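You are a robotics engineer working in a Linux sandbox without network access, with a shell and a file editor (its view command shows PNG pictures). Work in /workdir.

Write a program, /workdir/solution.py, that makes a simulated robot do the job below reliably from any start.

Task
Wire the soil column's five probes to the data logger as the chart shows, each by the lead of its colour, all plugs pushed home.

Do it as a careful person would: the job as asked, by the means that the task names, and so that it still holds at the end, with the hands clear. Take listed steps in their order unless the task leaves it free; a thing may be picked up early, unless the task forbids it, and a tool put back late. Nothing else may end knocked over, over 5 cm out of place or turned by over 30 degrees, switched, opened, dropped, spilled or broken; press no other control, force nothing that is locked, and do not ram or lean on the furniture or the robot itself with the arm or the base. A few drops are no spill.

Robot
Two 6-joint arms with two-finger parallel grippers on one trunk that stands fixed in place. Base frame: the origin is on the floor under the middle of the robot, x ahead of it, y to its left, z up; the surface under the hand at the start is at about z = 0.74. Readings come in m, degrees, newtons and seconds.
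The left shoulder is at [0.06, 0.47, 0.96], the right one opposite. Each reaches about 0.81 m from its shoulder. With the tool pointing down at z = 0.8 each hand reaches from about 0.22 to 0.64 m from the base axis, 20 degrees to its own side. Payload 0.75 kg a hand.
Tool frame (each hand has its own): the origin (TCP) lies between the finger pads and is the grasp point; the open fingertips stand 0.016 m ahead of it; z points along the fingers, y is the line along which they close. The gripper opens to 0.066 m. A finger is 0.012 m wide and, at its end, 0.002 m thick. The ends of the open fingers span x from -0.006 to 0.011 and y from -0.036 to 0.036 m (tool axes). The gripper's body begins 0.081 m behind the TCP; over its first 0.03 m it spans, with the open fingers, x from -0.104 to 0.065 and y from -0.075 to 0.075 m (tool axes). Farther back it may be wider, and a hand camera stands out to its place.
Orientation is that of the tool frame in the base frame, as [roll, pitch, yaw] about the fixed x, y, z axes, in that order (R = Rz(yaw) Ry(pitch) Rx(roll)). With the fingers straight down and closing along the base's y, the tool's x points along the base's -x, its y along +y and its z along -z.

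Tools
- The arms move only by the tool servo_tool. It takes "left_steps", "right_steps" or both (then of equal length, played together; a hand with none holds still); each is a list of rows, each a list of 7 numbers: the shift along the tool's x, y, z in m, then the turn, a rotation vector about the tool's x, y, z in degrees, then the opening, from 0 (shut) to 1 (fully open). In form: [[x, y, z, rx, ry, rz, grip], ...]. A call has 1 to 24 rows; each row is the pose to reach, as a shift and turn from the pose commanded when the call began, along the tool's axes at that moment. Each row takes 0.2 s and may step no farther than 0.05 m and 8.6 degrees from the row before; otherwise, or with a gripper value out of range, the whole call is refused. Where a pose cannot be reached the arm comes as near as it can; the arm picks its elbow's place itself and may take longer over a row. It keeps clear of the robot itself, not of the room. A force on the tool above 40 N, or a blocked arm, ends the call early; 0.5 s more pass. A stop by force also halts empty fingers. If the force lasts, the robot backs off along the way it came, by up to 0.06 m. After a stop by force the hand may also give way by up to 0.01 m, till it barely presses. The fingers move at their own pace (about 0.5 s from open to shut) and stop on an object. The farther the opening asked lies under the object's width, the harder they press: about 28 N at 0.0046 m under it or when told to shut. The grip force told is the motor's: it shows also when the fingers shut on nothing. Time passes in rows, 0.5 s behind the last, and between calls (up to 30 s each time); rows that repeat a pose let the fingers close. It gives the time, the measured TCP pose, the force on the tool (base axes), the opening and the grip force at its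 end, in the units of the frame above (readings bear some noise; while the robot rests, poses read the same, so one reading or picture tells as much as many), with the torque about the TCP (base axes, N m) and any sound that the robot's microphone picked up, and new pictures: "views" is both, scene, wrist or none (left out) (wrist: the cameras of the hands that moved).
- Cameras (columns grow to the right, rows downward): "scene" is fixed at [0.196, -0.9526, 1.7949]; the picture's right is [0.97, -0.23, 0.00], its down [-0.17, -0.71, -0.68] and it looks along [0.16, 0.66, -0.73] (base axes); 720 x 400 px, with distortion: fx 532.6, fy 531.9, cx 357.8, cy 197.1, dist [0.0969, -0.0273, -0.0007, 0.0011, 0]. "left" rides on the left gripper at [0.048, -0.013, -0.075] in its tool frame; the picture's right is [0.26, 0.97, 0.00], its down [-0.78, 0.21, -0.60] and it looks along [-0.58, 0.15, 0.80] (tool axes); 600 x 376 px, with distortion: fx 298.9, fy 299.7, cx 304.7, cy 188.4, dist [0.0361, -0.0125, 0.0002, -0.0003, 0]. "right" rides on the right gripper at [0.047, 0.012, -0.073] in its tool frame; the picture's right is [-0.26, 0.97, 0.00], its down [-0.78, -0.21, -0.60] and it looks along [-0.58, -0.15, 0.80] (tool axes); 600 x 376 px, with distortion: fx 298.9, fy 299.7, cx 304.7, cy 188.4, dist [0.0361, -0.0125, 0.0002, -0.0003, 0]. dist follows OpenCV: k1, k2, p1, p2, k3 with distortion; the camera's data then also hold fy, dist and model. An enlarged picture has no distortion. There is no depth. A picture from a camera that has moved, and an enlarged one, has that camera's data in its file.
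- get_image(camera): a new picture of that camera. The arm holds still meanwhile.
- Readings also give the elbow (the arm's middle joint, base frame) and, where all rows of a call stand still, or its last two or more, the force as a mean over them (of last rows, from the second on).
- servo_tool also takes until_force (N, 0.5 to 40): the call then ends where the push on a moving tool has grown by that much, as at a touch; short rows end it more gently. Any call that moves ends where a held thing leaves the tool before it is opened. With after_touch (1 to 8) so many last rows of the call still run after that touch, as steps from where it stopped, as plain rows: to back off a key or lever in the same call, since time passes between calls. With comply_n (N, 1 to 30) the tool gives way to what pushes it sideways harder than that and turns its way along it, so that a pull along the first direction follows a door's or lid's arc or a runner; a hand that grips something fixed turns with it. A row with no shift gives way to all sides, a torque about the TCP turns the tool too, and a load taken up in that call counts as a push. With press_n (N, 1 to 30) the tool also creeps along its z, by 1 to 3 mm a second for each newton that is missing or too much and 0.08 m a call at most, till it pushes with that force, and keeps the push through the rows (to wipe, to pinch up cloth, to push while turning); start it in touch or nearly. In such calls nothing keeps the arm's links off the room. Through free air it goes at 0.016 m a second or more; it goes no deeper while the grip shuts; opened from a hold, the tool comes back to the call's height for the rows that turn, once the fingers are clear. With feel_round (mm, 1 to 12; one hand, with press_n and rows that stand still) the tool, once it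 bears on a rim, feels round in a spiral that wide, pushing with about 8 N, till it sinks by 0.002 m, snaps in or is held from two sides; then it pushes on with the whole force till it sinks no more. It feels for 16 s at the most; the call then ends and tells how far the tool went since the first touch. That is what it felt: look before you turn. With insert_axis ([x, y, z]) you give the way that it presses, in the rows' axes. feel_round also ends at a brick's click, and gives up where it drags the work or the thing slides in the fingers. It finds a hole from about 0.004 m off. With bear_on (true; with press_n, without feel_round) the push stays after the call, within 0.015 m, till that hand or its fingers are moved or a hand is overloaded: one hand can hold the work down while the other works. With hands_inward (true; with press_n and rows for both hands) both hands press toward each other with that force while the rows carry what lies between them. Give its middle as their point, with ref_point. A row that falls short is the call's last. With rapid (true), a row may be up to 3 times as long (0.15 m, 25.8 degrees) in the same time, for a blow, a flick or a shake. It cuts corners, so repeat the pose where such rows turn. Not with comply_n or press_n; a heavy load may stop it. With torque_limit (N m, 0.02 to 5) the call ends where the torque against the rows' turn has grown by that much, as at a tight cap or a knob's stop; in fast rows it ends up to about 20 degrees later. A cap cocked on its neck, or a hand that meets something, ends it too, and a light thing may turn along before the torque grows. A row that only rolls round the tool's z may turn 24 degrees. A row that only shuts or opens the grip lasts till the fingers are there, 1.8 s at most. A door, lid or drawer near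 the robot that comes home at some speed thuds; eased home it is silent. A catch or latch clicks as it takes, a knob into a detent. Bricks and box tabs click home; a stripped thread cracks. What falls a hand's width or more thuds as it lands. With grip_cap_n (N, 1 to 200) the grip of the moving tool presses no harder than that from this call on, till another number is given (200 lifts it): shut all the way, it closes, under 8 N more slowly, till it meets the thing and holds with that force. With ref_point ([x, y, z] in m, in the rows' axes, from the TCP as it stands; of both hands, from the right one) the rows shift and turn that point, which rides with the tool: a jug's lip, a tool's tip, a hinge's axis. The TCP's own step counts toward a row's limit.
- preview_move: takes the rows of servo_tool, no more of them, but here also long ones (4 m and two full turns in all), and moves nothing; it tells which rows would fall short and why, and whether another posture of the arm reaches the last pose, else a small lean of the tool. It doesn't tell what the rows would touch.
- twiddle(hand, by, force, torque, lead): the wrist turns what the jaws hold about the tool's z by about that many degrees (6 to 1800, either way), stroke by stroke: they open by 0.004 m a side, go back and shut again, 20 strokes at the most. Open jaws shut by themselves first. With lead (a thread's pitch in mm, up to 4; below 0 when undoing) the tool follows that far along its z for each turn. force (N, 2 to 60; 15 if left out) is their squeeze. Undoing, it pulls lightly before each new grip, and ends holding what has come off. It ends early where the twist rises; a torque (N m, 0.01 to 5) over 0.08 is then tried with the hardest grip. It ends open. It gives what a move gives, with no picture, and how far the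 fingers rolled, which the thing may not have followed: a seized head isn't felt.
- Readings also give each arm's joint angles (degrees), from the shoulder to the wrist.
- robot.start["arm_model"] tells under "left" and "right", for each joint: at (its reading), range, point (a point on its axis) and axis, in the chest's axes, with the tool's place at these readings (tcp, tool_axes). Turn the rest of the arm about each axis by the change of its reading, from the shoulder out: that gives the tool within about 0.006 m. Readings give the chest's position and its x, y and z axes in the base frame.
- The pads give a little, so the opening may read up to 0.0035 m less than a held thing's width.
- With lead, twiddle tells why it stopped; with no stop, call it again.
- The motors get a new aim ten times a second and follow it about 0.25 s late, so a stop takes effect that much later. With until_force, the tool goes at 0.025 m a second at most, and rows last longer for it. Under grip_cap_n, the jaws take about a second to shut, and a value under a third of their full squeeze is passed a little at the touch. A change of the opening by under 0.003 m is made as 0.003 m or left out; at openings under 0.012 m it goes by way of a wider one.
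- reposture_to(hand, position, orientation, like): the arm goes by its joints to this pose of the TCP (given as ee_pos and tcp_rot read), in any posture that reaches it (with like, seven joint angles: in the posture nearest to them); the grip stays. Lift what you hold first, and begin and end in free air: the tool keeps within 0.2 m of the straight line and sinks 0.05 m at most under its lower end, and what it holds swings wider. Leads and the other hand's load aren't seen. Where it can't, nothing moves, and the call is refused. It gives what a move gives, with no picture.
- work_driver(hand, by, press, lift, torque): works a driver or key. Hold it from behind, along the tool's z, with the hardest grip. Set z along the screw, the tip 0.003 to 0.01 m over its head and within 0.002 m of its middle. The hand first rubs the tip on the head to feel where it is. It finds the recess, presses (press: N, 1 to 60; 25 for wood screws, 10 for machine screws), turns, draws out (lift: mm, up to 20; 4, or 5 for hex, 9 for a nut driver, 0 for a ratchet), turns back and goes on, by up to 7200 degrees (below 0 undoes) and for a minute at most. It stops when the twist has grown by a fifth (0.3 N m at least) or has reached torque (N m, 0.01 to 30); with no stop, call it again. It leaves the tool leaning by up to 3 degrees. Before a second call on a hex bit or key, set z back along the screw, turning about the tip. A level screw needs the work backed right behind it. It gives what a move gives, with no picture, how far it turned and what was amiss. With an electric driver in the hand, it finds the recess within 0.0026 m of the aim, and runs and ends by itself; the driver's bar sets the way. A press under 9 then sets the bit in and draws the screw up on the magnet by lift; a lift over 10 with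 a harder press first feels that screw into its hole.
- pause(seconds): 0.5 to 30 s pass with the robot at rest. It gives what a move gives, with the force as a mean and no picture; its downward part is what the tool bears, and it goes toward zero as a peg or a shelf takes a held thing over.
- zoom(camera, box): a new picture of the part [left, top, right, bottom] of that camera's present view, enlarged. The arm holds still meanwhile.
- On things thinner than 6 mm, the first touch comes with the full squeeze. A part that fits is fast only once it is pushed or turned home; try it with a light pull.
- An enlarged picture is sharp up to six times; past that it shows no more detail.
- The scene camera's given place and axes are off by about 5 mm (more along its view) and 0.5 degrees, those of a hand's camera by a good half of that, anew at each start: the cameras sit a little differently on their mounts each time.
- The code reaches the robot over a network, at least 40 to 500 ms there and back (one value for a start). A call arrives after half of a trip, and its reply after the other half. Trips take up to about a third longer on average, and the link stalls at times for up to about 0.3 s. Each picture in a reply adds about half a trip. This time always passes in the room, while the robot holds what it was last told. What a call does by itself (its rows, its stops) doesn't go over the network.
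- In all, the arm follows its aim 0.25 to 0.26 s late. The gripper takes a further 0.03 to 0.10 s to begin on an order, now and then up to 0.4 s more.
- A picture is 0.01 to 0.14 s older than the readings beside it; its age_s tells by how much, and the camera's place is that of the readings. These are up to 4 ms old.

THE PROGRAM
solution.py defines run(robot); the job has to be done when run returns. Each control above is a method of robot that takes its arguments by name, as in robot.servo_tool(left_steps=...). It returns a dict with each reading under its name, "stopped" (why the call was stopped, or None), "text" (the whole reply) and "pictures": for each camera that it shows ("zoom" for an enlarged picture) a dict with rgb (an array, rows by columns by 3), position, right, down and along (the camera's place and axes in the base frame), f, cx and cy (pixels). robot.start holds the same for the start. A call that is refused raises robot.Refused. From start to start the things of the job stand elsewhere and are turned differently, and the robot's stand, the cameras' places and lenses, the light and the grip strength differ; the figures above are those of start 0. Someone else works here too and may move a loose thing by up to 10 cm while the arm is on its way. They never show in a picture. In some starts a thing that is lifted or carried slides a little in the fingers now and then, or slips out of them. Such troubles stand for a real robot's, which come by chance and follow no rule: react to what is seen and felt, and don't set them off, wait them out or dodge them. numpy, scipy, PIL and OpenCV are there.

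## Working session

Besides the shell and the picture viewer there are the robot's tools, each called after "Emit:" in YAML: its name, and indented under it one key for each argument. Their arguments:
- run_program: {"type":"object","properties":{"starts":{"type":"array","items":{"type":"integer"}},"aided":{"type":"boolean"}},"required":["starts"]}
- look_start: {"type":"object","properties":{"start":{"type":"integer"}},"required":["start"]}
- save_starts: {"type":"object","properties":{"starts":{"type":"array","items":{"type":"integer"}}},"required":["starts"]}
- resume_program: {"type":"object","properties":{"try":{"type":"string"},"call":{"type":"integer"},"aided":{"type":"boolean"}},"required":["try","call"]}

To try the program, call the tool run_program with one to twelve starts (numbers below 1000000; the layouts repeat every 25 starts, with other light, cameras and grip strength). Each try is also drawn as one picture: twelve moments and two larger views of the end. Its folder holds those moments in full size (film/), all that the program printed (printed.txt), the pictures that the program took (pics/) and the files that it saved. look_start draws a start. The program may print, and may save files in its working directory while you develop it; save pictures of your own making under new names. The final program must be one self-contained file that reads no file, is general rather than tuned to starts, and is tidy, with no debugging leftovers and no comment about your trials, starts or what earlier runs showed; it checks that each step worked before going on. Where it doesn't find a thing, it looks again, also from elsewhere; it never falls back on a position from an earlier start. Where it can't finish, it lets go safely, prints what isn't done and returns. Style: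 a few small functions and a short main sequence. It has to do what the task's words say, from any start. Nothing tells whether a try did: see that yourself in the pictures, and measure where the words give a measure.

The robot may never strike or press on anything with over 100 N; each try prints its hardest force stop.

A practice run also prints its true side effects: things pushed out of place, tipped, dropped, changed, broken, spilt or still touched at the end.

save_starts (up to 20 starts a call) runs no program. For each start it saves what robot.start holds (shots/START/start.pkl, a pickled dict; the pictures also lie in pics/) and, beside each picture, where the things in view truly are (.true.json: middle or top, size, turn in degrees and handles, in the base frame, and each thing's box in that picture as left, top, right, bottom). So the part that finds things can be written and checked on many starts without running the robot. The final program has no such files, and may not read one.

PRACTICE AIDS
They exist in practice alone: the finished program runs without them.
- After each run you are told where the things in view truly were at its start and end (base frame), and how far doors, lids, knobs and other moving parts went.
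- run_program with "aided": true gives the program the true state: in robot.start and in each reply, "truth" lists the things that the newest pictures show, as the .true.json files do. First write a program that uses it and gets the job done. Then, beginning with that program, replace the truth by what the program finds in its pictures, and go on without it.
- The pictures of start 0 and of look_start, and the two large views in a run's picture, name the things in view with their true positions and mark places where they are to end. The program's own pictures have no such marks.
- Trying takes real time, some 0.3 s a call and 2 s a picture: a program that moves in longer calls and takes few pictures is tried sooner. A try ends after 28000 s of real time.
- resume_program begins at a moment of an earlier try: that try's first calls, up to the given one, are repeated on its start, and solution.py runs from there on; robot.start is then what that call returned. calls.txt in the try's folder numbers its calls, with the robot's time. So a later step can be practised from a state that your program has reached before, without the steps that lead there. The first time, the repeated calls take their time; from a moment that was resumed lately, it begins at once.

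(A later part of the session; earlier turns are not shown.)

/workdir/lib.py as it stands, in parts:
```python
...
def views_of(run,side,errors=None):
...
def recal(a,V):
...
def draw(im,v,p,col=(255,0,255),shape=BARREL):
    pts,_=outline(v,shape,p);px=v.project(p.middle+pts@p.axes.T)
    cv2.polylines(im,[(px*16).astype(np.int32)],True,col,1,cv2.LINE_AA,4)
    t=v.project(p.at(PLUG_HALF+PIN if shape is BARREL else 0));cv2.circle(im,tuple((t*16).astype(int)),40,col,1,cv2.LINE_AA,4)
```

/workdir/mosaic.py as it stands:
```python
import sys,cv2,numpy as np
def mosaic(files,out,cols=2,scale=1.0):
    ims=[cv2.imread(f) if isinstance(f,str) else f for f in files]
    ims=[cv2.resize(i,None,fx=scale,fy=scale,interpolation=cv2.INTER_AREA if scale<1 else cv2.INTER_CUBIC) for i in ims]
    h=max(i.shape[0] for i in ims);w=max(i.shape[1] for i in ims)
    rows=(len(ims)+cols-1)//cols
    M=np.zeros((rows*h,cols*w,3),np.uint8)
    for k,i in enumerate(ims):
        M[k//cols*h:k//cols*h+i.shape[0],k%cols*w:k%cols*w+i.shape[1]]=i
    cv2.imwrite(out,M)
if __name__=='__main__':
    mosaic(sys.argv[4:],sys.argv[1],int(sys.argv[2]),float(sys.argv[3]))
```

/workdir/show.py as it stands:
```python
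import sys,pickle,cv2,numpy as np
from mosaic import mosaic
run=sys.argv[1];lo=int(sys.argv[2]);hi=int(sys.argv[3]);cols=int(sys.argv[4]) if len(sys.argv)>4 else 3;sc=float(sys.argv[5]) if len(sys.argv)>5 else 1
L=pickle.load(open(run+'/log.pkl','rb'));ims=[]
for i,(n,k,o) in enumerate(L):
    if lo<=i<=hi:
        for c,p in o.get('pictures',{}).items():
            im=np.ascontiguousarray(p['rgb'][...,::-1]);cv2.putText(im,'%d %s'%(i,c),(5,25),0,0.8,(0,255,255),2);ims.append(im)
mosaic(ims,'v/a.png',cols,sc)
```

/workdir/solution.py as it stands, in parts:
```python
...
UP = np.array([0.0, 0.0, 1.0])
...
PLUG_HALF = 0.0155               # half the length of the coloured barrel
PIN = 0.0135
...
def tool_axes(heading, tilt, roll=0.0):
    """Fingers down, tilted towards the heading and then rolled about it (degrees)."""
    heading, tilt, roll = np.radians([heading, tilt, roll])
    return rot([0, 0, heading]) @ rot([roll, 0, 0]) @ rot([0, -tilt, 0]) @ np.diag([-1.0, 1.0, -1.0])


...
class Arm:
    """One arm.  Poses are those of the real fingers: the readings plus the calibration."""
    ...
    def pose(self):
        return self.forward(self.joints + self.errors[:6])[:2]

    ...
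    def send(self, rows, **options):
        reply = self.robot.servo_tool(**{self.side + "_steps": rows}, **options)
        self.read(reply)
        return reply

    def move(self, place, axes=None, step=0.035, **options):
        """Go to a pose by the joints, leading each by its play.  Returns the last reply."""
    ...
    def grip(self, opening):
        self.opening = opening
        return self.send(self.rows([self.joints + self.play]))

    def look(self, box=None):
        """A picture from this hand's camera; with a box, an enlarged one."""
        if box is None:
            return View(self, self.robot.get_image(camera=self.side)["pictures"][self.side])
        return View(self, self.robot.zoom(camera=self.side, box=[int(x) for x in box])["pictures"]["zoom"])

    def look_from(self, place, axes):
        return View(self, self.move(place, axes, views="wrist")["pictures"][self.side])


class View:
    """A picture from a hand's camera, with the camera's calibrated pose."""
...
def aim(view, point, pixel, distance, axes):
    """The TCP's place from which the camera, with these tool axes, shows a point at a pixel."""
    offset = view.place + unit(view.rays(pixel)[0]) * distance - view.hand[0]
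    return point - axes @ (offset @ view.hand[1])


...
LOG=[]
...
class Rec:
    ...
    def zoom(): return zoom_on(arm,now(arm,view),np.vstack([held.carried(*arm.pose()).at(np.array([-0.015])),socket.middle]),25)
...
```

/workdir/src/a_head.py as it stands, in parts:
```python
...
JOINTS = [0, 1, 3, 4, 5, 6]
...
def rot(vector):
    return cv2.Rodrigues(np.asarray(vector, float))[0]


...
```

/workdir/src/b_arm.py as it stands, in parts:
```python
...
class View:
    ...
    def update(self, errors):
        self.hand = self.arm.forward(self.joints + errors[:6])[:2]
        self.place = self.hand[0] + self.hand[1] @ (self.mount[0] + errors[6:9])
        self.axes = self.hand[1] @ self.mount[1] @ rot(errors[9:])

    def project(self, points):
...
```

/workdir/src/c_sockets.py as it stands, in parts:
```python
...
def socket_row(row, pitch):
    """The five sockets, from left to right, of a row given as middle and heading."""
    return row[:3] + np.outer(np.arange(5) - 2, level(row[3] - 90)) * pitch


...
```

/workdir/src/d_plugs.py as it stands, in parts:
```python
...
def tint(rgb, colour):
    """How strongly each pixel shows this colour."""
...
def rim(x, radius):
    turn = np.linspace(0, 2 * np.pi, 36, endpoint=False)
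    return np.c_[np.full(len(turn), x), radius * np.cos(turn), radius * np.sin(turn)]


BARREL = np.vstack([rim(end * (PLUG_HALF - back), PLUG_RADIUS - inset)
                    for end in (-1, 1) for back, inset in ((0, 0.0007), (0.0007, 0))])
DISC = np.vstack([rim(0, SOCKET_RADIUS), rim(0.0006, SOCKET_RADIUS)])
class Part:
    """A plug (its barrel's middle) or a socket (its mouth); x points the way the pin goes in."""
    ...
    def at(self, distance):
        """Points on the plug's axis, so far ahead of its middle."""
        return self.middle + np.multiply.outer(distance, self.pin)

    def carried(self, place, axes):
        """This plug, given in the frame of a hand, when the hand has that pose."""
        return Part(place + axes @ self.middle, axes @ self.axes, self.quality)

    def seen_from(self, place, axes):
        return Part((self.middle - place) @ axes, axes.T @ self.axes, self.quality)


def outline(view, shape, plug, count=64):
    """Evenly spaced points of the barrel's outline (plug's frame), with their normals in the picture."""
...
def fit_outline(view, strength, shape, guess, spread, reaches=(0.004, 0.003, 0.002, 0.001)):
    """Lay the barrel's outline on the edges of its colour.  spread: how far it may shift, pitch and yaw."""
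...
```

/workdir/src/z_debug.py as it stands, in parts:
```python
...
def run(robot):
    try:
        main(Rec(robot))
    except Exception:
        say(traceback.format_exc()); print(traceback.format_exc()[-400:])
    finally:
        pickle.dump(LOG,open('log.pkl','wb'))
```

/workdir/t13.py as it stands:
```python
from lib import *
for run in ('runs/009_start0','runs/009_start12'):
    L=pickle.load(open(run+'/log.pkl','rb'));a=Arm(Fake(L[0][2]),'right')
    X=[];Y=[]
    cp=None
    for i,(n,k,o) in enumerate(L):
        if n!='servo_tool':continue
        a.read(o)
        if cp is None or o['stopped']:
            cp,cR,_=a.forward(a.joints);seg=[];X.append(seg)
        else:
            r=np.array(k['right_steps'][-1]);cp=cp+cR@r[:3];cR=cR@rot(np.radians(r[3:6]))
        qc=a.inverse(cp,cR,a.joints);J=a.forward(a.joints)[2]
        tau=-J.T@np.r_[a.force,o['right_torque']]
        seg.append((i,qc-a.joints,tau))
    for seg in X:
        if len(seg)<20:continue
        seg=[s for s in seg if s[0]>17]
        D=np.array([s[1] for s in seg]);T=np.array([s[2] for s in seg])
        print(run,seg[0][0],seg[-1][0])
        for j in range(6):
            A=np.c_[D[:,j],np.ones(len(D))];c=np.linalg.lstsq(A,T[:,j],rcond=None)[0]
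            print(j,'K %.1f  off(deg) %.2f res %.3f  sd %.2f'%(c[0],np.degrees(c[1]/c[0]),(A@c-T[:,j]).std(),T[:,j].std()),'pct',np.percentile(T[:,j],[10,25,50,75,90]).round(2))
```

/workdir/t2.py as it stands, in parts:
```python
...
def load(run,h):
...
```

```bash
cd /workdir; cat >> t13.py <<'EOF'
    if run.endswith('t0'):
      for s in X[-1]:
        if 17<=s[0]<=52 or 86<=s[0]<=95: print(s[0],np.degrees(s[1]).round(2),s[2].round(2),L[s[0]][2]['right_ft_force'],L[s[0]][2]['right_torque'],np.array(L[s[0]][2]['right_joint angles'])[JOINTS])
EOF
python3 t13.py | sed -n '8,52p'
```

```text
17 [ 0.1  -1.93  1.14 -0.62 -0.65  0.14] [ 0.   -0.29  2.18 -0.07  1.14  0.  ] [7.2, 2.6, -2.8] [-0.06, 0.17, 0.02] [ 17.8  16.  119.2  10.3  30.3   9. ]
18 [ 0.19  0.11  0.03 -0.85 -0.39  0.34] [-0.02 -0.41 -2.51  0.15 -1.39  0.03] [-6.6, -2.3, 1.9] [-0.07, 0.15, 0.04] [ 16.3  22.3 113.6  11.3  28.9   6.6]
20 [ 0.13  0.09 -0.1  -1.06 -0.04  0.44] [-0.48 -0.6  -2.77 -0.03 -1.34 -0.07] [-7.9, -1.2, 1.1] [-0.03, -0.14, -0.1] [ 15.7  24.7 109.9  10.6  29.8   5.7]
22 [ 0.17  0.28 -0.2  -1.33  0.06  0.96] [-0.34 -0.57 -2.66 -0.02 -1.28 -0.05] [-7.7, -1.5, 1.0] [0.04, -0.16, -0.07] [ 15.3  25.8 107.5  10.5  30.8   5.5]
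23 [ 0.09  0.2   0.02 -0.96 -0.18  0.61] [-0.08 -0.81 -2.9   0.03 -1.37 -0.04] [-7.9, -2.2, 0.6] [0.1, -0.15, -0.04] [ 15.2  26.6 106.2   9.7  31.6   6.5]
24 [-0.    0.14 -0.03 -0.35 -0.07 -0.05] [ 0.06 -0.1  -2.55  0.08 -1.31 -0.02] [-8.1, -2.6, 2.2] [0.07, -0.18, -0.03] [ 15.2  27.1 105.4   9.6  32.    6.5]
25 [ 0.18  0.15 -0.05 -0.9  -0.24  0.55] [-0.44 -0.45 -2.4   0.05 -1.19  0.02] [-7.2, -1.2, 1.1] [-0.03, -0.17, -0.02] [ 14.8  27.3 105.   10.7  32.3   5.4]
27 [ 0.26  0.17  0.04 -1.21 -0.23  0.79] [-0.21 -0.86 -3.11  0.06 -1.49 -0.02] [-8.6, -2.1, 0.7] [0.05, -0.16, -0.04] [ 14.7  27.6 104.4  10.8  32.6   5.3]
28 [ 0.21  0.17  0.09 -1.19 -0.46  0.69] [-0.2  -0.98 -3.36  0.   -1.62 -0.08] [-9.2, -2.2, 0.7] [0.08, -0.13, -0.09] [ 14.7  27.8 103.9  10.8  33.    5.3]
29 [ 0.27 -0.1   0.23 -1.04 -0.45  0.51] [ 0.19 -1.14 -3.87  0.14 -1.88 -0.07] [-10.3, -3.4, 0.9] [0.05, -0.1, -0.08] [ 14.6  28.4 103.2  10.8  33.3   5.3]
30 [ 0.27  0.02  0.05 -1.13 -0.6   0.65] [-0.82 -0.68 -3.71 -0.1  -2.02 -0.05] [-11.1, -1.5, 2.1] [0.08, -0.03, -0.04] [ 14.5  28.6 102.9  10.7  33.7   5.3]
31 [ 0.23  0.19 -0.28 -0.99 -0.36  0.63] [-0.48 -1.05 -5.01  0.03 -2.62 -0.07] [-14.5, -3.2, 2.4] [0.05, -0.1, -0.08] [ 14.6  28.7 102.7  10.5  33.6   5.4]
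32 [ 0.19  0.17 -0.3  -0.91 -0.1   0.47] [ 0.24 -0.54 -4.    0.19 -2.06 -0.05] [-12.0, -4.0, 2.6] [0.02, -0.18, -0.08] [ 14.5  29.  102.1  10.4  33.7   5.5]
33 [ 0.16  0.23 -0.36 -0.79 -0.31  0.39] [-0.16 -0.74 -4.9   0.12 -2.56 -0.08] [-14.8, -3.9, 3.0] [0.02, -0.2, -0.11] [ 14.5  29.2 101.7  10.3  34.1   5.5]
34 [ 0.14  0.17 -0.42 -0.85 -0.49  0.39] [-0.67 -0.79 -6.02  0.08 -3.24 -0.05] [-18.6, -4.0, 4.1] [0.02, -0.21, -0.08] [ 14.4  29.5 101.2  10.3  34.6   5.6]
35 [ 0.1   0.22 -0.57 -0.91 -0.68  0.36] [-0.62 -0.19 -6.31  0.09 -3.61 -0.06] [-20.6, -4.7, 6.2] [0.0, -0.15, -0.09] [ 14.4  29.7 100.8  10.3  35.    5.6]
36 [ 0.04  0.39 -0.87 -0.81 -0.77  0.29] [-0.43 -0.77 -7.52  0.14 -4.17 -0.1 ] [-23.4, -5.9, 5.9] [0.04, -0.17, -0.12] [ 14.4  29.9 100.6  10.3  35.4   5.6]
37 [-0.02  0.36 -0.91 -0.73 -1.11  0.21] [-0.98  0.27 -7.94  0.03 -4.8  -0.09] [-26.9, -5.8, 9.4] [0.02, -0.08, -0.1] [ 14.4  30.1 100.1  10.2  35.9   5.6]
38 [-0.    0.25 -0.89 -0.79 -1.21  0.25] [-0.52  0.11 -8.28  0.18 -4.96 -0.07] [-27.5, -7.0, 9.4] [0.01, -0.07, -0.08] [14.3 30.5 99.6 10.2 36.3  5.6]
40 [ 0.12 -0.36  0.25 -0.72 -1.76  0.26] [-0.46  1.73 -3.77  0.02 -3.   -0.03] [-15.1, -3.6, 9.6] [-0.08, 0.43, 0.02] [14.3 30.6 99.5 10.2 36.3  5.6]
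41 [ 0.17 -0.74  0.71 -0.71 -1.11  0.22] [-0.39  3.64  0.71 -0.15 -0.73 -0.  ] [-4.2, -0.5, 9.7] [-0.07, 0.36, 0.04] [ 14.4  30.4 100.1  10.3  35.1   5.6]
42 [ 0.23 -0.97  1.02 -0.73 -0.49  0.3 ] [ 0.31  2.96  3.25 -0.1   0.99  0.01] [5.6, 0.9, 5.0] [-0.02, 0.35, 0.06] [ 14.4  30.1 100.8  10.3  34.1   5.6]
43 [ 0.3  -1.27  1.5  -0.72 -0.16  0.24] [-0.16  2.25  4.88 -0.25  2.15  0.02] [11.8, 3.8, 1.1] [-0.03, 0.24, 0.05] [ 14.5  29.9 101.4  10.4  33.2   5.6]
44 [ 0.38 -1.45  1.7  -0.91  0.55  0.4 ] [ 0.29  2.34  7.25 -0.25  3.51  0.03] [19.4, 5.1, -1.3] [0.01, 0.22, 0.07] [ 14.5  29.5 102.2  10.5  32.1   5.6]
45 [ 0.31 -1.61  0.93 -0.85  0.01  0.53] [ 0.85  0.1   2.37  0.06  1.48 -0.01] [7.6, 0.5, -2.7] [0.05, -0.13, -0.02] [ 14.8  29.1 104.1  10.5  32.1   5.5]
46 [ 0.3  -2.01  0.73 -0.67 -0.23  0.39] [ 0.43 -1.05  1.62  0.1   1.06  0.05] [7.5, 1.2, -4.6] [-0.06, 0.19, 0.07] [ 14.9  29.  105.2  10.5  31.9   5.5]
47 [ 0.38 -2.07  1.   -0.61 -0.43  0.31] [ 0.57 -0.8   2.09  0.06  1.29  0.01] [8.5, 1.3, -4.5] [-0.05, 0.16, 0.02] [ 14.9  28.5 106.   10.6  31.5   5.5]
48 [ 0.3  -2.11  0.97 -0.68 -0.28  0.51] [-0.04 -0.82  1.88 -0.04  1.12  0.01] [7.5, 2.4, -4.3] [-0.09, 0.16, 0.02] [ 15.1  28.  107.   10.6  31.    5.5]
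49 [ 0.34 -1.9   0.73 -0.68 -0.24  0.45] [ 0.05 -0.62  2.18 -0.    1.24  0.05] [8.1, 2.3, -4.1] [-0.08, 0.16, 0.06] [ 15.2  27.3 108.1  10.8  30.5   5.5]
50 [ 0.39 -1.96  0.87 -0.7  -0.43  0.5 ] [-0.19 -0.79  2.01 -0.1   1.15  0.02] [7.7, 2.8, -4.4] [-0.04, 0.18, 0.04] [ 15.3  26.8 109.1  10.8  30.1   5.5]
51 [ 0.49 -2.08  1.44 -0.85 -1.03  0.99] [ 0.43 -0.52  2.23  0.01  1.22  0.01] [8.1, 1.7, -3.8] [-0.02, 0.17, 0.03] [ 17.1  20.8 116.4  10.8  26.8   6.8]
52 [ 0.02  0.35 -0.09 -0.92  0.05  0.41] [-0.08 -0.44 -2.65  0.09 -1.22  0.  ] [-7.4, -2.3, 1.3] [0.02, -0.17, -0.02] [ 16.8  21.4 115.2  10.5  27.2   6.7]
86 [ 0.07  0.22 -0.15 -0.67  0.1   0.15] [ 0.1  -1.09 -3.11  0.22 -1.6  -0.04] [-8.8, -2.8, 0.3] [0.05, -0.2, -0.07] [13.5 35.  89.9 11.2 53.9  4.8]
87 [ 0.04  0.31 -0.27 -0.68  0.04  0.12] [-0.18 -1.44 -3.64  0.17 -1.87 -0.03] [-10.1, -2.6, 0.0] [0.06, -0.18, -0.06] [13.4 35.2 89.3 11.2 54.3  4.8]
88 [ 0.02  0.41 -0.45 -0.73 -0.2  -0.32] [-0.69 -0.38 -4.3  -0.03 -2.55 -0.22] [-15.0, -2.5, 3.3] [-0.04, -0.45, -0.29] [13.4 35.4 88.9 11.2 54.8  5.3]
89 [-0.    0.47 -0.55 -0.79 -0.57 -0.88] [-1.02  0.1  -5.9  -0.07 -3.63 -0.38] [-22.1, -3.5, 6.0] [-0.12, -0.79, -0.51] [13.4 35.7 88.4 11.1 55.5  6. ]
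90 [-0.06  0.59 -0.77 -0.73 -0.8  -1.52] [-0.75  0.52 -7.08 -0.01 -4.36 -0.57] [-27.4, -5.2, 8.0] [-0.14, -1.13, -0.75] [13.4 35.9 88.  11.1 56.1  6.6]
91 [-0.07  0.66 -0.89 -0.82 -1.16 -1.94] [-0.66  0.57 -8.38  0.11 -5.12 -0.74] [-32.4, -6.5, 9.3] [-0.27, -1.4, -0.96] [13.4 36.1 87.6 11.1 56.6  7.1]
93 [ 0.01  0.02  0.33 -0.75 -1.73 -2.09] [-0.34  5.44 -0.85 -0.26 -1.89 -0.76] [-14.7, -1.8, 14.4] [-0.54, -1.05, -0.92] [13.4 36.1 87.5 11.1 56.6  7.2]
94 [ 0.06 -0.26  0.82 -0.62 -1.35 -1.44] [-0.61  5.41  1.56 -0.22 -0.56 -0.37] [-5.6, 0.6, 12.3] [-0.57, -0.55, -0.45] [13.4 35.8 88.2 11.1 55.7  6.4]
95 [ 0.08 -0.72  1.07 -0.57 -0.68 -0.62] [-0.21  2.54  1.93 -0.13  0.52 -0.12] [1.6, 1.3, 4.5] [-0.27, -0.18, -0.15] [13.4 35.6 89.2 11.1 54.4  5.5]
runs/009_start12 18 83
0 K 160.4  off(deg) -0.07 res 0.302  sd 0.61 pct [-1.17 -0.92 -0.41  0.05  0.35]
1 K -3.8  off(deg) 0.73 res 1.497  sd 1.50 pct [-1.06 -0.74 -0.33  0.02  0.91]
2 K 306.5  off(deg) -0.47 res 1.033  sd 3.89 pct [-7.16 -4.14 -2.81  2.19  2.76]
```

```bash
cd /workdir; cat > t14.py <<'EOF'
from lib import *
import sys
L=pickle.load(open(sys.argv[1]+'/log.pkl','rb'))
for i,(n,k,o) in enumerate(L):
    T=[t for t in o.get('truth',[]) if t['name']=='blue plug' and t['centre'][1]<0]
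    if T and n=='zoom': print(i,n,T[0]['centre'],T[0]['yaw'],T[0]['tilt'],T[0]['foot_top_z'])
EOF
python3 t14.py runs/009_start0;python3 t14.py runs/009_start12 | head -7; sed -n '22,30p' runs/009_start0/calls.txt | cut -c1-200; grep -m1 cal runs/009_start0/out.txt; grep -m1 cal runs/009_start12/out.txt
```

```text
16 zoom [0.381, -0.329, 0.808] 173.0 91 [0.8, 0.816]
19 zoom [0.472, -0.329, 0.797] -89.0 90 [0.788, 0.806]
21 zoom [0.491, -0.33, 0.796] -91.0 90 [0.787, 0.805]
26 zoom [0.51, -0.33, 0.796] -90.0 90 [0.787, 0.805]
39 zoom [0.522, -0.329, 0.793] -102.0 94 [0.783, 0.804]
53 zoom [0.467, -0.33, 0.801] -109.0 96 [0.789, 0.813]
55 zoom [0.491, -0.329, 0.797] -88.0 89 [0.787, 0.806]
60 zoom [0.509, -0.33, 0.798] -87.0 89 [0.789, 0.807]
67 zoom [0.518, -0.33, 0.796] -84.0 88 [0.786, 0.806]
78 zoom [0.472, -0.33, 0.803] -110.0 96 [0.791, 0.815]
80 zoom [0.49, -0.33, 0.797] -84.0 88 [0.788, 0.807]
85 zoom [0.51, -0.328, 0.796] -84.0 88 [0.786, 0.805]
92 zoom [0.513, -0.327, 0.796] -80.0 86 [0.786, 0.807]
103 zoom [0.47, -0.329, 0.802] -85.0 89 [0.793, 0.812]
105 zoom [0.491, -0.329, 0.797] -86.0 89 [0.787, 0.806]
110 zoom [0.512, -0.329, 0.795] -88.0 89 [0.786, 0.804]
117 zoom [0.514, -0.328, 0.795] -86.0 88 [0.786, 0.805]
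128 zoom [0.471, -0.329, 0.802] -100.0 93 [0.791, 0.812]
130 zoom [0.492, -0.329, 0.795] -92.0 91 [0.786, 0.804]
135 zoom [0.512, -0.329, 0.799] -93.0 91 [0.79, 0.808]
142 zoom [0.514, -0.328, 0.804] -92.0 91 [0.795, 0.813]
16 zoom [0.551, -0.476, 0.808] 175.0 90 [0.8, 0.816]
19 zoom [0.525, -0.328, 0.803] -94.0 91 [0.794, 0.812]
21 zoom [0.54, -0.33, 0.794] -94.0 91 [0.785, 0.803]
26 zoom [0.561, -0.331, 0.794] -93.0 91 [0.785, 0.803]
39 zoom [0.571, -0.33, 0.793] -106.0 95 [0.782, 0.804]
53 zoom [0.52, -0.33, 0.802] -114.0 97 [0.79, 0.814]
55 zoom [0.542, -0.33, 0.794] -98.0 92 [0.784, 0.804]
22 42.8 s servo_tool
23 43.8 s servo_tool
24 44.8 s servo_tool
25 45.8 s servo_tool
26 46.1 s zoom
27 47.2 s servo_tool
28 48.2 s servo_tool
29 49.2 s servo_tool
30 50.2 s servo_tool
right cal [-0.   -0.01 -0.21  0.92 -0.36  1.04] [ 4.9  0.6 -8.5] [0.26 0.22 0.45] [ 0.5416 -0.2371  0.7961  0.4694] 25 [0.2  0.41] [5, 4, 1, 4, 0, 3, 5, 3]
right cal [ 0.    0.5   0.27  0.12  1.19 -0.2 ] [ 1.7  1.  -3.6] [-0.01 -0.17 -0.52] [ 0.5831 -0.2395  0.7897 -0.2282] 24 [0.22 0.35] [5, 4, 0, 4, 0, 3, 5, 3]
```

```bash
cd /workdir; cat > t12.py <<'EOF'
from lib import *
ims=[]
a,V=views_of('runs/009_start0','right');S=[v for v in V if 1<=v.call<=9];row=recal(a,S)
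so=Part(socket_row(row,0.045)[4],np.eye(3))
held=Part(np.array([-0.0003,0,0.0119]),rot([0,np.radians(-165),0]))
for v in V:
    if v.zoom and v.call>=19:
        v.update(a.errors)
        for k in range(2):
            p=fit_outline(v,cv2.GaussianBlur(tint(v.rgb,'blue'),(0,0),1),BARREL,held.carried(*v.hand),[0.005,0.002,0.004,0.2,0.03]);held=p.seen_from(*v.hand)
        value=cv2.GaussianBlur(v.rgb.max(2).astype(np.float32),(0,0),0.6)
        s=fit_outline(v,value.max()-value,DISC,so,[0.003,0.01,0.01,0.005,0.005],(0.003,0.002,0.001))
        T=[t for t in v.truth if t['name']=='blue plug' and t['centre'][1]<0][0]
        print(v.call,'held',(held.middle*1000).round(1),np.degrees(held.pin[1:]).round(1),'plug-truth',((p.at(0.002)-T['centre'])*1000).round(1),'pitch',np.degrees(p.pin[2]).round(1),T['tilt'],'sock',((s.middle-so.middle)*1000).round(1),s.quality,'tip',((p.at(0.029)-s.middle)*1000).round(1))
        if v.call in (26,39,67,92,117,142):
            im=v.rgb[...,::-1].copy();im=np.clip((im/255.)**0.7*255,0,255).astype(np.uint8);draw(im,v,p);draw(im,v,s,shape=DISC)
            pin=np.vstack([rim(0.015,0.0016),rim(0.0272,0.0016),rim(0.029,0.0005)]);pts,_=outline(v,pin,p);px=v.project(p.middle+pts@p.axes.T)
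            cv2.polylines(im,[(px*16).astype(np.int32)],True,(0,255,0),1,cv2.LINE_AA,4)
            ims.append(im[:,170:430])
mosaic(ims,'v/a.png',3,2.0)
EOF
python3 t12.py
```

```text
right [-0.   -0.05 -0.18  0.92 -0.36  1.02] [ 5.1  0.7 -8.4] [0.19 0.22 0.48] [ 0.5416 -0.2371  0.7963  0.4481] 27 [0.22 0.5 ]
19 held [-0.2 -0.  11.9] [-0.3 14.5] plug-truth [4.  2.1 1.1] pitch -0.8 90 sock [-0.6  0.1  0.7] 1.0 tip [-38.6  -0.    0.7]
21 held [-0.7  0.5 11.3] [-0.  14.6] plug-truth [3.1 2.9 1.1] pitch -0.3 90 sock [-0.7  0.5  0.7] 1.0 tip [-20.6  -0.    0. ]
26 held [-0.2  0.3 11.4] [-0.1 14.6] plug-truth [3.2 3.1 1. ] pitch -0.5 90 sock [-0.7  0.5  1.2] 0.890625 tip [-1.4  0.1 -0.8]
39 held [ 1.   0.  10.2] [-0.2  7.6] plug-truth [4.6 2.5 1. ] pitch 4.9 94 sock [-1.3  0.2  1.8] 0.53125 tip [12.5  0.1 -1.8]
53 held [ 1.2 -0.5 10.3] [0.1 7.7] plug-truth [4.  3.  0.2] pitch 7.3 96 sock [-0.6  0.4  0.3] 1.0 tip [-43.9  -0.5   8. ]
55 held [ 0.8 -0.1  9.5] [0.  9.2] plug-truth [3.4 2.5 0. ] pitch -1.3 89 sock [-0.2  0.2  0.6] 1.0 tip [-20.7   0.8  -0.5]
60 held [1.9 0.2 9.3] [0.2 8.7] plug-truth [3.8 2.9 0.7] pitch -1.1 89 sock [-0.5  0.4  0.9] 0.890625 tip [-2.  -0.1  1. ]
67 held [2.  0.5 9.4] [0.2 8.4] plug-truth [3.5 3.3 0.4] pitch -1.7 88 sock [-0.4  0.5  0.8] 0.703125 tip [ 6.6  0.2 -1.5]
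78 held [ 0.5 -0.2 10.1] [-0.1  0. ] plug-truth [ 4.1  2.8 -0.2] pitch 8.3 96 sock [-0.1  0.2  0.2] 1.0 tip [-39.4  -0.8  10.2]
80 held [ 0.9 -0.2 10.3] [-0.   1.1] plug-truth [ 4.2  2.9 -0.6] pitch -0.6 88 sock [-0.   0.2 -0.1] 1.0 tip [-21.1   0.2  -0.1]
85 held [1.6 0.3 9. ] [0.  2.4] plug-truth [3.6 3.1 0.2] pitch -2.1 88 sock [-0.1  0.4  0.6] 0.921875 tip [-1.6  2.2 -1.7]
92 held [1.5 0.3 9.3] [-0.1  2.6] plug-truth [4.3 3.3 0.5] pitch -4.3 86 sock [0.6 0.4 0.2] 0.875 tip [ 1.4  2.6 -2.1]
103 held [ 1.6 -0.3  9.2] [-0.2  1.7] plug-truth [3.  3.  0.7] pitch -0.9 89 sock [0.  0.1 0. ] 1.0 tip [-42.2   1.4   5.9]
105 held [ 1.  -0.2 10.5] [-0.3  1.2] plug-truth [ 3.9  2.3 -1. ] pitch -0.3 89 sock [-0.1  0.1  0.1] 1.0 tip [-20.2   0.5  -0.6]
110 held [1.9 0.6 9.3] [-0.1  2.3] plug-truth [3.2 2.6 0.1] pitch -1.0 89 sock [-0.2  0.3  0.5] 0.921875 tip [ 0.1  0.6 -2.1]
117 held [ 1.8 -0.   9.4] [-0.4  1.9] plug-truth [4.2 3.1 0.2] pitch -2.3 88 sock [0.4 0.4 0.1] 0.890625 tip [ 2.4  1.1 -2.3]
128 held [ 1.6 -0.5  8.9] [-0.5 -1. ] plug-truth [3.1 2.8 0.5] pitch 3.0 93 sock [0.2 0.1 0.2] 1.0 tip [-41.4   0.7   7.4]
130 held [-2.7 -0.7 12.3] [-2.7 11.4] plug-truth [ 7.5  2.8 -2.9] pitch -12.1 91 sock [0.2 0.3 0.2] 1.0 tip [-16.6   0.9 -10.1]
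135 held [-2.4 -0.3 11.3] [-2.5 12. ] plug-truth [ 7.   2.8 -2.8] pitch -12.7 91 sock [-0.1  0.2  0.3] 0.875 tip [ 3.2  1.  -6.4]
142 held [-1.5 -0.5 11. ] [-2.5  9.9] plug-truth [ 6.8  3.3 -2.7] pitch -11.8 91 sock [0.5 0.2 0.1] 0.59375 tip [ 4.5  2.5 -0.6]
```

View /workdir/v/a.png

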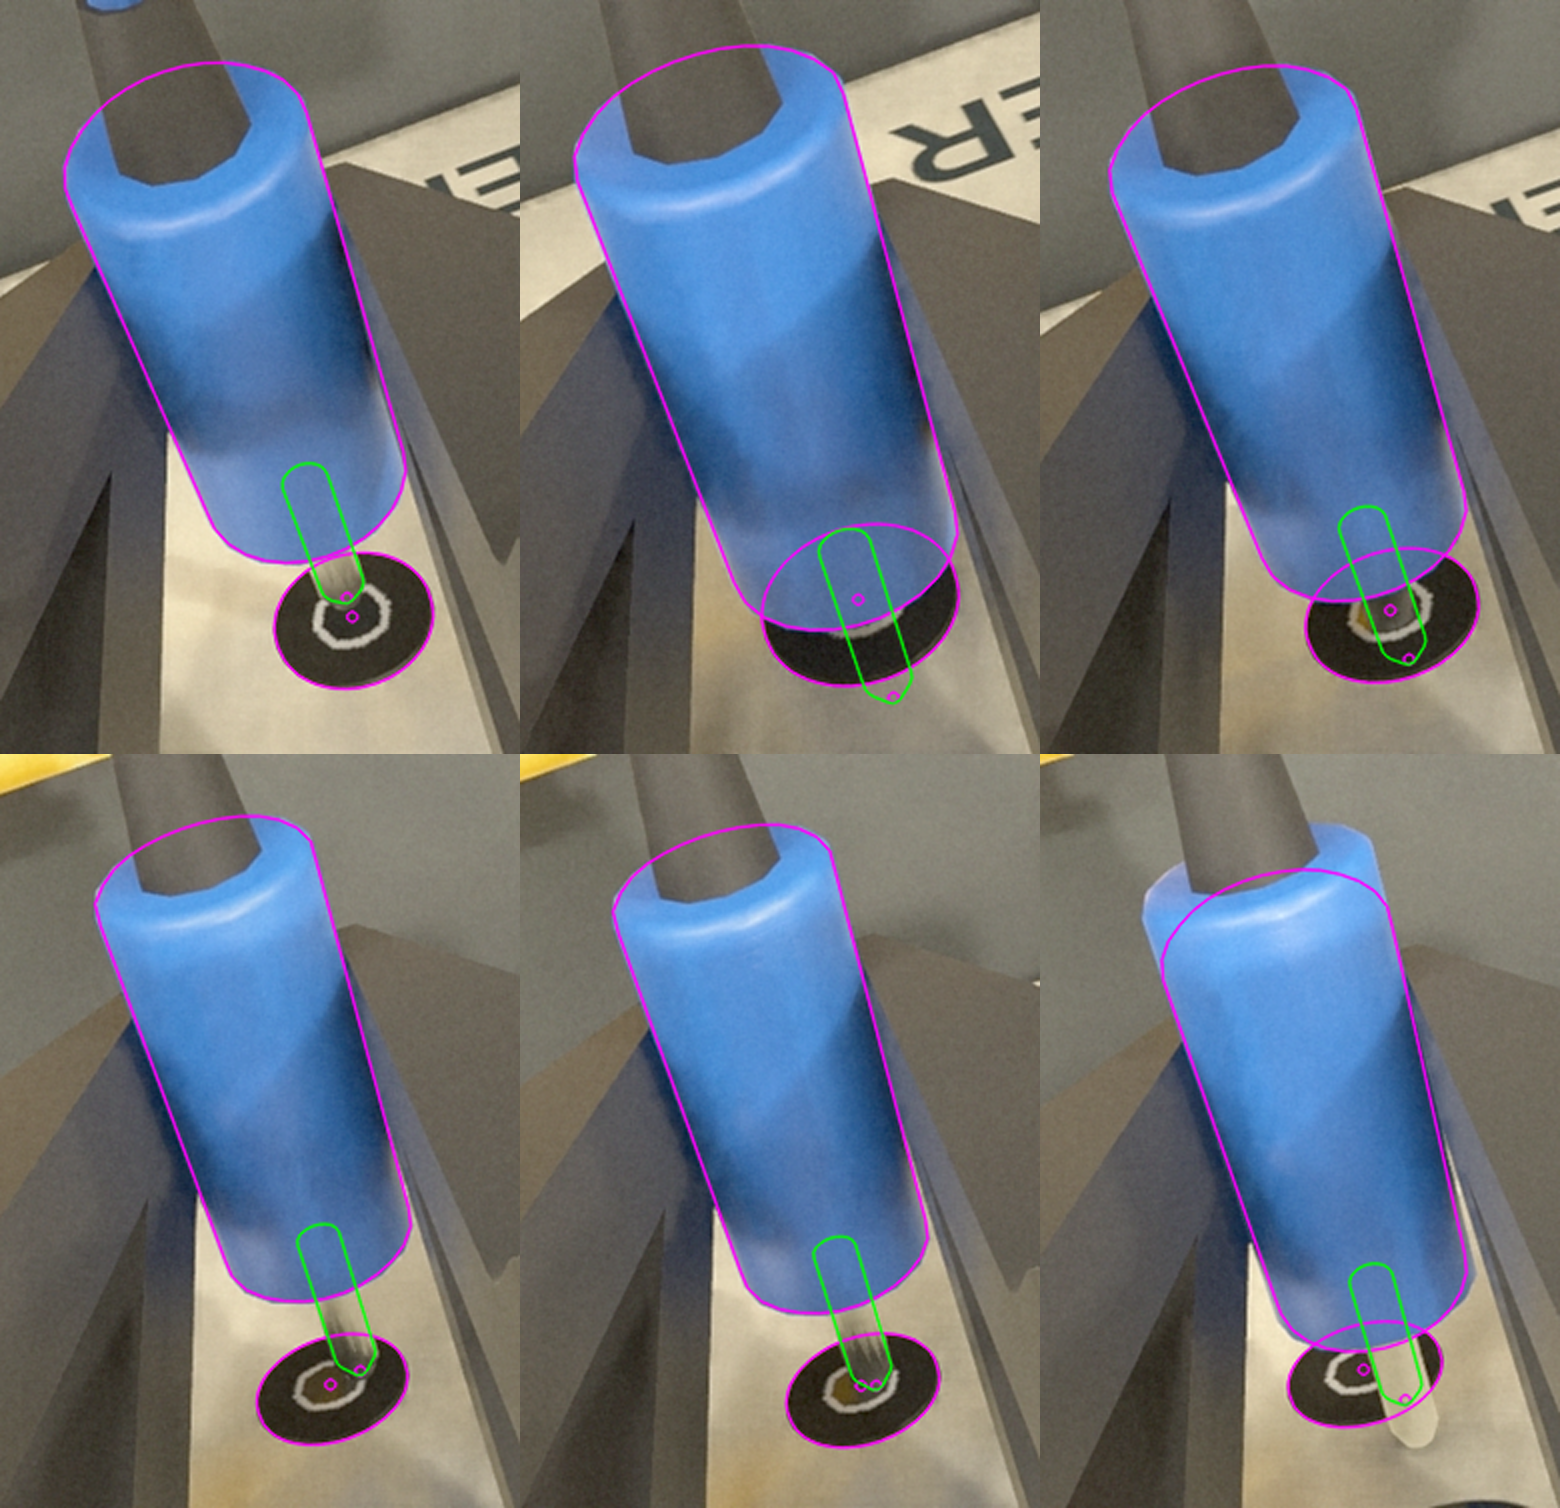

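```bash
cd /workdir; cat > e7_head.py <<'EOF'

def now(arm, view):
    import copy
    v = copy.copy(view); v.joints = arm.joints; v.update(arm.errors); return v
def main(robot):
    global arm,held,socket,axis
    arm = Arm(robot, 'right'); arm.opening=0
    arm.errors=np.r_[np.radians([-0.,-0.01,-0.21,0.92,-0.36,1.04]),np.array([4.9,0.6,-8.5])/1000,np.radians([0.26,0.22,0.45])]
    held=Part(np.array([-0.0003,0,0.0119]),rot([0,np.radians(-165.4),0]))
    socket=Part(np.array([0.5417,-0.3266,0.7967]),rot([0,0,np.radians(0.47)]))
    axis=socket.pin@arm.pose()[1]
    variant(robot)
def tip(): return ((held.carried(*arm.pose()).at(PIN+PLUG_HALF)-socket.middle)*1000).round(1)
def rep(o,z=False):
    s=''
    if z:
        r=arm.robot.zoom(camera='right',box=[190,70,430,220]);v=View(arm,r['pictures']['zoom'])
        T=[t for t in r['truth'] if t['name']=='blue plug' and t['centre'][1]<0]
        s=(T[0]['centre'],T[0]['tilt']) if T else ''
    print(len(LOG)-1,o['t'],tip(),np.degrees(held.carried(*arm.pose()).pin[1:]).round(1),arm.force,o['right_torque'],arm.width,s,[l[:110] for l in o['text'].split('\n') if not l.startswith(('left_','right','chest','t:','truth'))])
def push(d,**k): return arm.send([[*(axis*d),0,0,0,arm.opening/0.066]],**k)
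EOF
cat > e7.py <<'EOF'
def variant(robot):
    for f in (6,12,18,24,30):
        rep(arm.send([[0]*7]*10,press_n=f,insert_axis=axis.tolist(),comply_n=2),True)
    rep(robot.pause(seconds=1))
    rep(arm.grip(0.022),True)
EOF
cat src/*.py e7_head.py e7.py > solution.py
```

```text
(no output)
```

Emit:
resume_program:
  try: "runs/009_start0"
  call: 25
  aided: true

```text
start 0: the program ran to its end; ended at 64 s after 13 calls; force stops 2, the hardest at 48 N; side effects: none; picture: runs/010_start0/film.png
truly, at the start (base frame, m): red lead middle [0.492, -0.068, 0.743]; red plug middle [0.525, 0.294, 0.747], turned 180.0 degrees; red plug middle [0.458, -0.431, 0.747], turned -4.0 degrees; yellow lead middle [0.505, 0.019, 0.744]; yellow plug middle [0.519, 0.382, 0.747], turned -4.0 degrees; yellow plug middle [0.494, -0.345, 0.747], turned 178.0 degrees; green lead middle [0.262, -0.02, 0.743]; green plug middle [0.272, 0.345, 0.747], turned 178.0 degrees; green plug middle [0.253, -0.385, 0.747], turned 173.0 degrees; blue lead middle [0.374, 0.036, 0.743]; blue plug middle [0.368, 0.401, 0.747], turned 164.0 degrees; blue plug middle [0.38, -0.329, 0.747], turned -180.0 degrees; white lead middle [0.304, 0.015, 0.743]; white plug middle [0.312, 0.38, 0.747], turned 4.0 degrees; white plug middle [0.295, -0.35, 0.747], turned 178.0 degrees
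truly, at the end (base frame, m): red lead middle [0.492, -0.068, 0.743]; red plug middle [0.525, 0.294, 0.747], turned 180.0 degrees; red plug middle [0.458, -0.431, 0.747], turned -4.0 degrees; yellow lead middle [0.505, 0.019, 0.744]; yellow plug middle [0.519, 0.382, 0.747], turned -4.0 degrees; yellow plug middle [0.494, -0.345, 0.747], turned 178.0 degrees; green lead middle [0.262, -0.02, 0.743]; green plug middle [0.272, 0.345, 0.747], turned 178.0 degrees; green plug middle [0.253, -0.385, 0.747], turned 173.0 degrees; blue lead middle [0.384, -0.039, 0.751]; blue plug middle [0.367, 0.322, 0.747], turned -2.0 degrees; blue plug middle [0.521, -0.329, 0.794], turned -96.0 degrees; white lead middle [0.304, 0.015, 0.743]; white plug middle [0.312, 0.38, 0.747], turned 4.0 degrees; white plug middle [0.295, -0.35, 0.747], turned 178.0 degrees
2 48.6 [11.  -0.  -1.8] [ 0.7 -0.8] [-15.5  -4.6   4.3] [0.01, -0.2, -0.08] 0.0126 ([0.521, -0.33, 0.795], 90) []
4 51.9 [11.7  0.5 -3.6] [ 0.9 -1.9] [-24.   -4.7   4.5] [0.05, -0.15, -0.1] 0.0126 ([0.522, -0.33, 0.794], 92) []
6 55.0 [12.8  0.9 -5.1] [ 1.  -2.8] [-30.2  -3.8   6.2] [0.08, -0.04, -0.03] 0.0126 ([0.522, -0.329, 0.794], 93) []
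8 57.7 [16.8  0.6 -6.1] [ 0.2 -3.8] [-4.9  0.1  5.1] [-0.35, -0.69, -0.35] 0.0126 ([0.522, -0.329, 0.794], 93) ['stops so far: 1, the hardest at 40 N', 'stopped in row 8 (right hand): the force on the tool passed its limit at 40 N (the readings are from after the']
10 59.6 [15.1  0.6 -7.1] [-0.4 -6.1] [-2.  -0.7  7.7] [-0.03, 0.02, -0.1] 0.0126 ([0.521, -0.329, 0.794], 91) ['stops so far: 2, the hardest at 48 N', 'stopped in row 4 (right hand): the force on the tool passed its limit at 48 N (the readings are from after the']
11 61.8 [15.1  0.6 -7.1] [-0.4 -6.1] [-2.  -0.7  7.7] [-0.27, -0.08, -0.11] 0.0126  ['stops so far: 2, the hardest at 48 N']
13 63.0 [15.1  1.2 -7. ] [-0.4 -6.1] [-2.9 -0.2  1.7] [-0.05, 0.02, 0.02] 0.022 ([0.521, -0.329, 0.794], 91) ['stops so far: 2, the hardest at 48 N']
```

View /workdir/runs/010_start0/film.png

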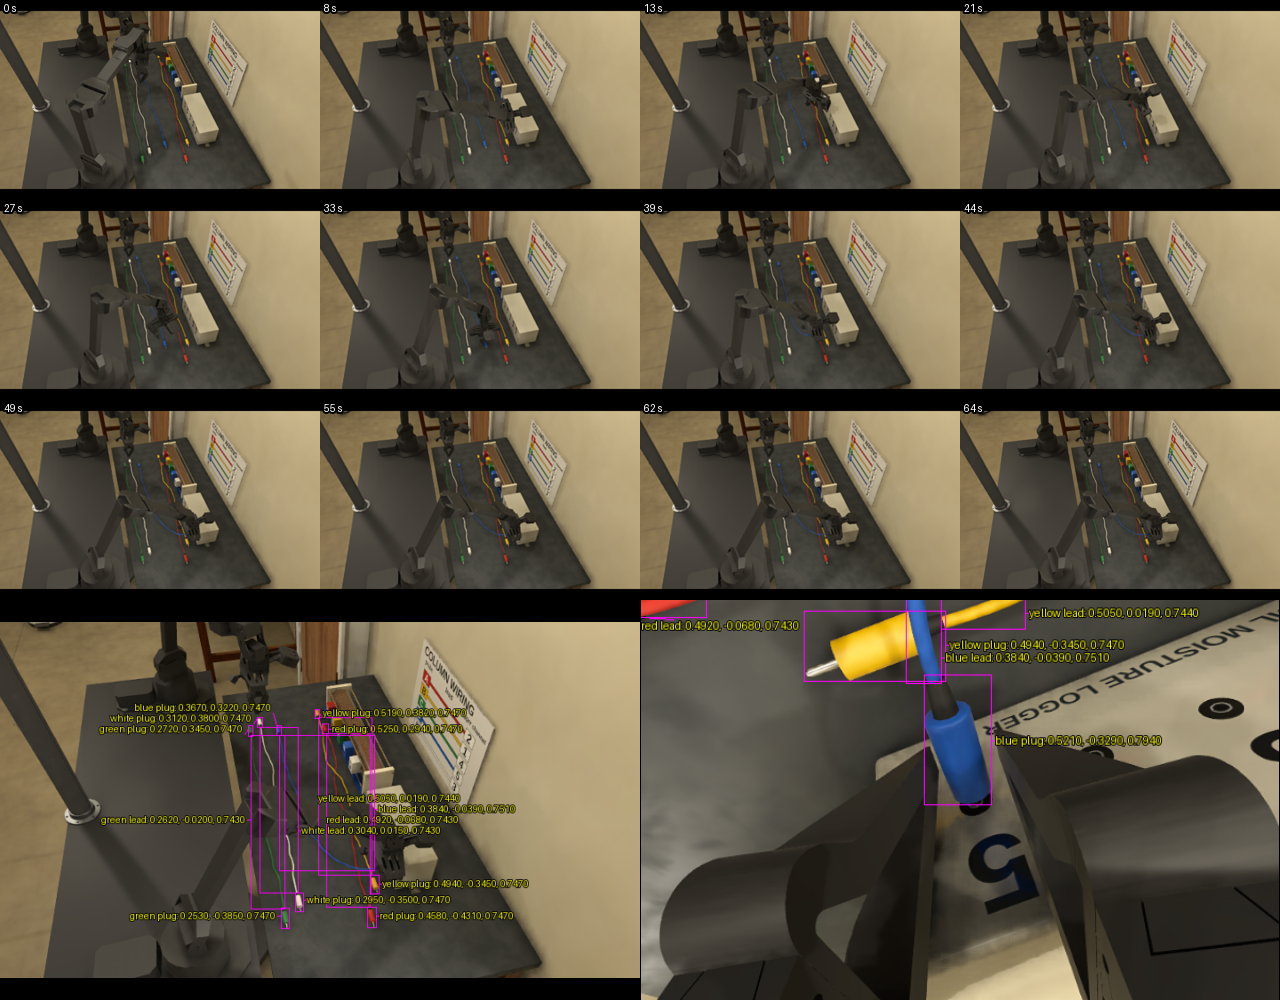

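```bash
cd /workdir; cat > e7.py <<'EOF'
def variant(robot):
    for f in (6,10):
        rep(arm.send([[0]*7]*10,press_n=f,insert_axis=axis.tolist(),comply_n=2),True)
    rep(robot.pause(seconds=1))
    rep(arm.grip(0.022),True)
    arm.move(arm.pose()[0]+0.06*UP-0.01*socket.pin)
    arm.opening=0.066
    v=arm.look()
    for h,t,r in ((0,-20,0),(60,10,0),(0,-30,0)):
        axes=tool_axes(h,t,r)
        place=aim(v,socket.middle,(300,90),0.16,axes);print(place-socket.middle)
        v=arm.look_from(place,axes)
        c=v.project(socket.at(-0.012));arm.look(np.r_[c-[70,44],c+[70,44]])
EOF
cat src/*.py e7_head.py e7.py > solution.py
```

```text
(no output)
```

Emit:
resume_program:
  try: "runs/009_start0"
  call: 25
  aided: true

```text
start 0: the program ran to its end; ended at 65 s after 13 calls; force stops 0; side effects: none; picture: runs/011_start0/film.png
truly, at the start (base frame, m): red lead middle [0.492, -0.068, 0.743]; red plug middle [0.525, 0.294, 0.747], turned 180.0 degrees; red plug middle [0.458, -0.431, 0.747], turned -4.0 degrees; yellow lead middle [0.505, 0.019, 0.744]; yellow plug middle [0.519, 0.382, 0.747], turned -4.0 degrees; yellow plug middle [0.494, -0.345, 0.747], turned 178.0 degrees; green lead middle [0.262, -0.02, 0.743]; green plug middle [0.272, 0.345, 0.747], turned 178.0 degrees; green plug middle [0.253, -0.385, 0.747], turned 173.0 degrees; blue lead middle [0.374, 0.036, 0.743]; blue plug middle [0.368, 0.401, 0.747], turned 164.0 degrees; blue plug middle [0.38, -0.329, 0.747], turned -180.0 degrees; white lead middle [0.304, 0.015, 0.743]; white plug middle [0.312, 0.38, 0.747], turned 4.0 degrees; white plug middle [0.295, -0.35, 0.747], turned 178.0 degrees
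truly, at the end (base frame, m): red lead middle [0.492, -0.068, 0.743]; red plug middle [0.525, 0.294, 0.747], turned 180.0 degrees; red plug middle [0.458, -0.431, 0.747], turned -4.0 degrees; yellow lead middle [0.505, 0.019, 0.744]; yellow plug middle [0.519, 0.382, 0.747], turned -4.0 degrees; yellow plug middle [0.494, -0.345, 0.747], turned 178.0 degrees; green lead middle [0.262, -0.02, 0.743]; green plug middle [0.272, 0.345, 0.747], turned 178.0 degrees; green plug middle [0.253, -0.385, 0.747], turned 173.0 degrees; blue lead middle [0.385, -0.039, 0.752]; blue plug middle [0.367, 0.322, 0.747], turned -2.0 degrees; blue plug middle [0.522, -0.33, 0.794], turned -95.0 degrees; white lead middle [0.304, 0.015, 0.743]; white plug middle [0.312, 0.38, 0.747], turned 4.0 degrees; white plug middle [0.295, -0.35, 0.747], turned 178.0 degrees
2 48.6 [10.9 -0.2 -1.7] [ 0.6 -0.8] [-15.1  -4.5   4.2] [0.02, -0.2, -0.07] 0.0126 ([0.521, -0.33, 0.795], 90) []
4 51.9 [11.5  0.4 -3.2] [ 0.8 -1.5] [-21.1  -4.4   3.7] [0.05, -0.17, -0.1] 0.0126 ([0.522, -0.33, 0.794], 92) []
5 54.0 [11.5  0.4 -3.2] [ 0.8 -1.5] [-21.1  -4.4   3.7] [0.0, -0.1, -0.08] 0.0126  []
7 55.2 [17.8 -0.5  0.2] [ 0.7 -0.6] [-5.3 -2.2  1.7] [-0.03, 0.17, 0.04] 0.0217 ([0.522, -0.33, 0.794], 92) []
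[0.0271 0.0012 0.0644]
[-0.0054 -0.0068  0.0698]
[0.0383 0.0016 0.0591]
^^
  File "solution.py", line 620, in variant
    v=arm.look_from(place,axes)
  File "solution.py", line 179, in look_from
    return View(self, self.move(place, axes, views="wrist")["pictures"][self.side])
                      ~~~~~~~~~^^^^^^^^^^^^^^^^^^^^^^^^^^^^
  File "solution.py", line 154, in move
    raise Trouble("the place is out of reach")
<run_path>.Trouble: the place is out of reach
```

```bash
cd /workdir; python3 show.py runs/011_start0 0 110 3 1
```

```text
(no output)
```

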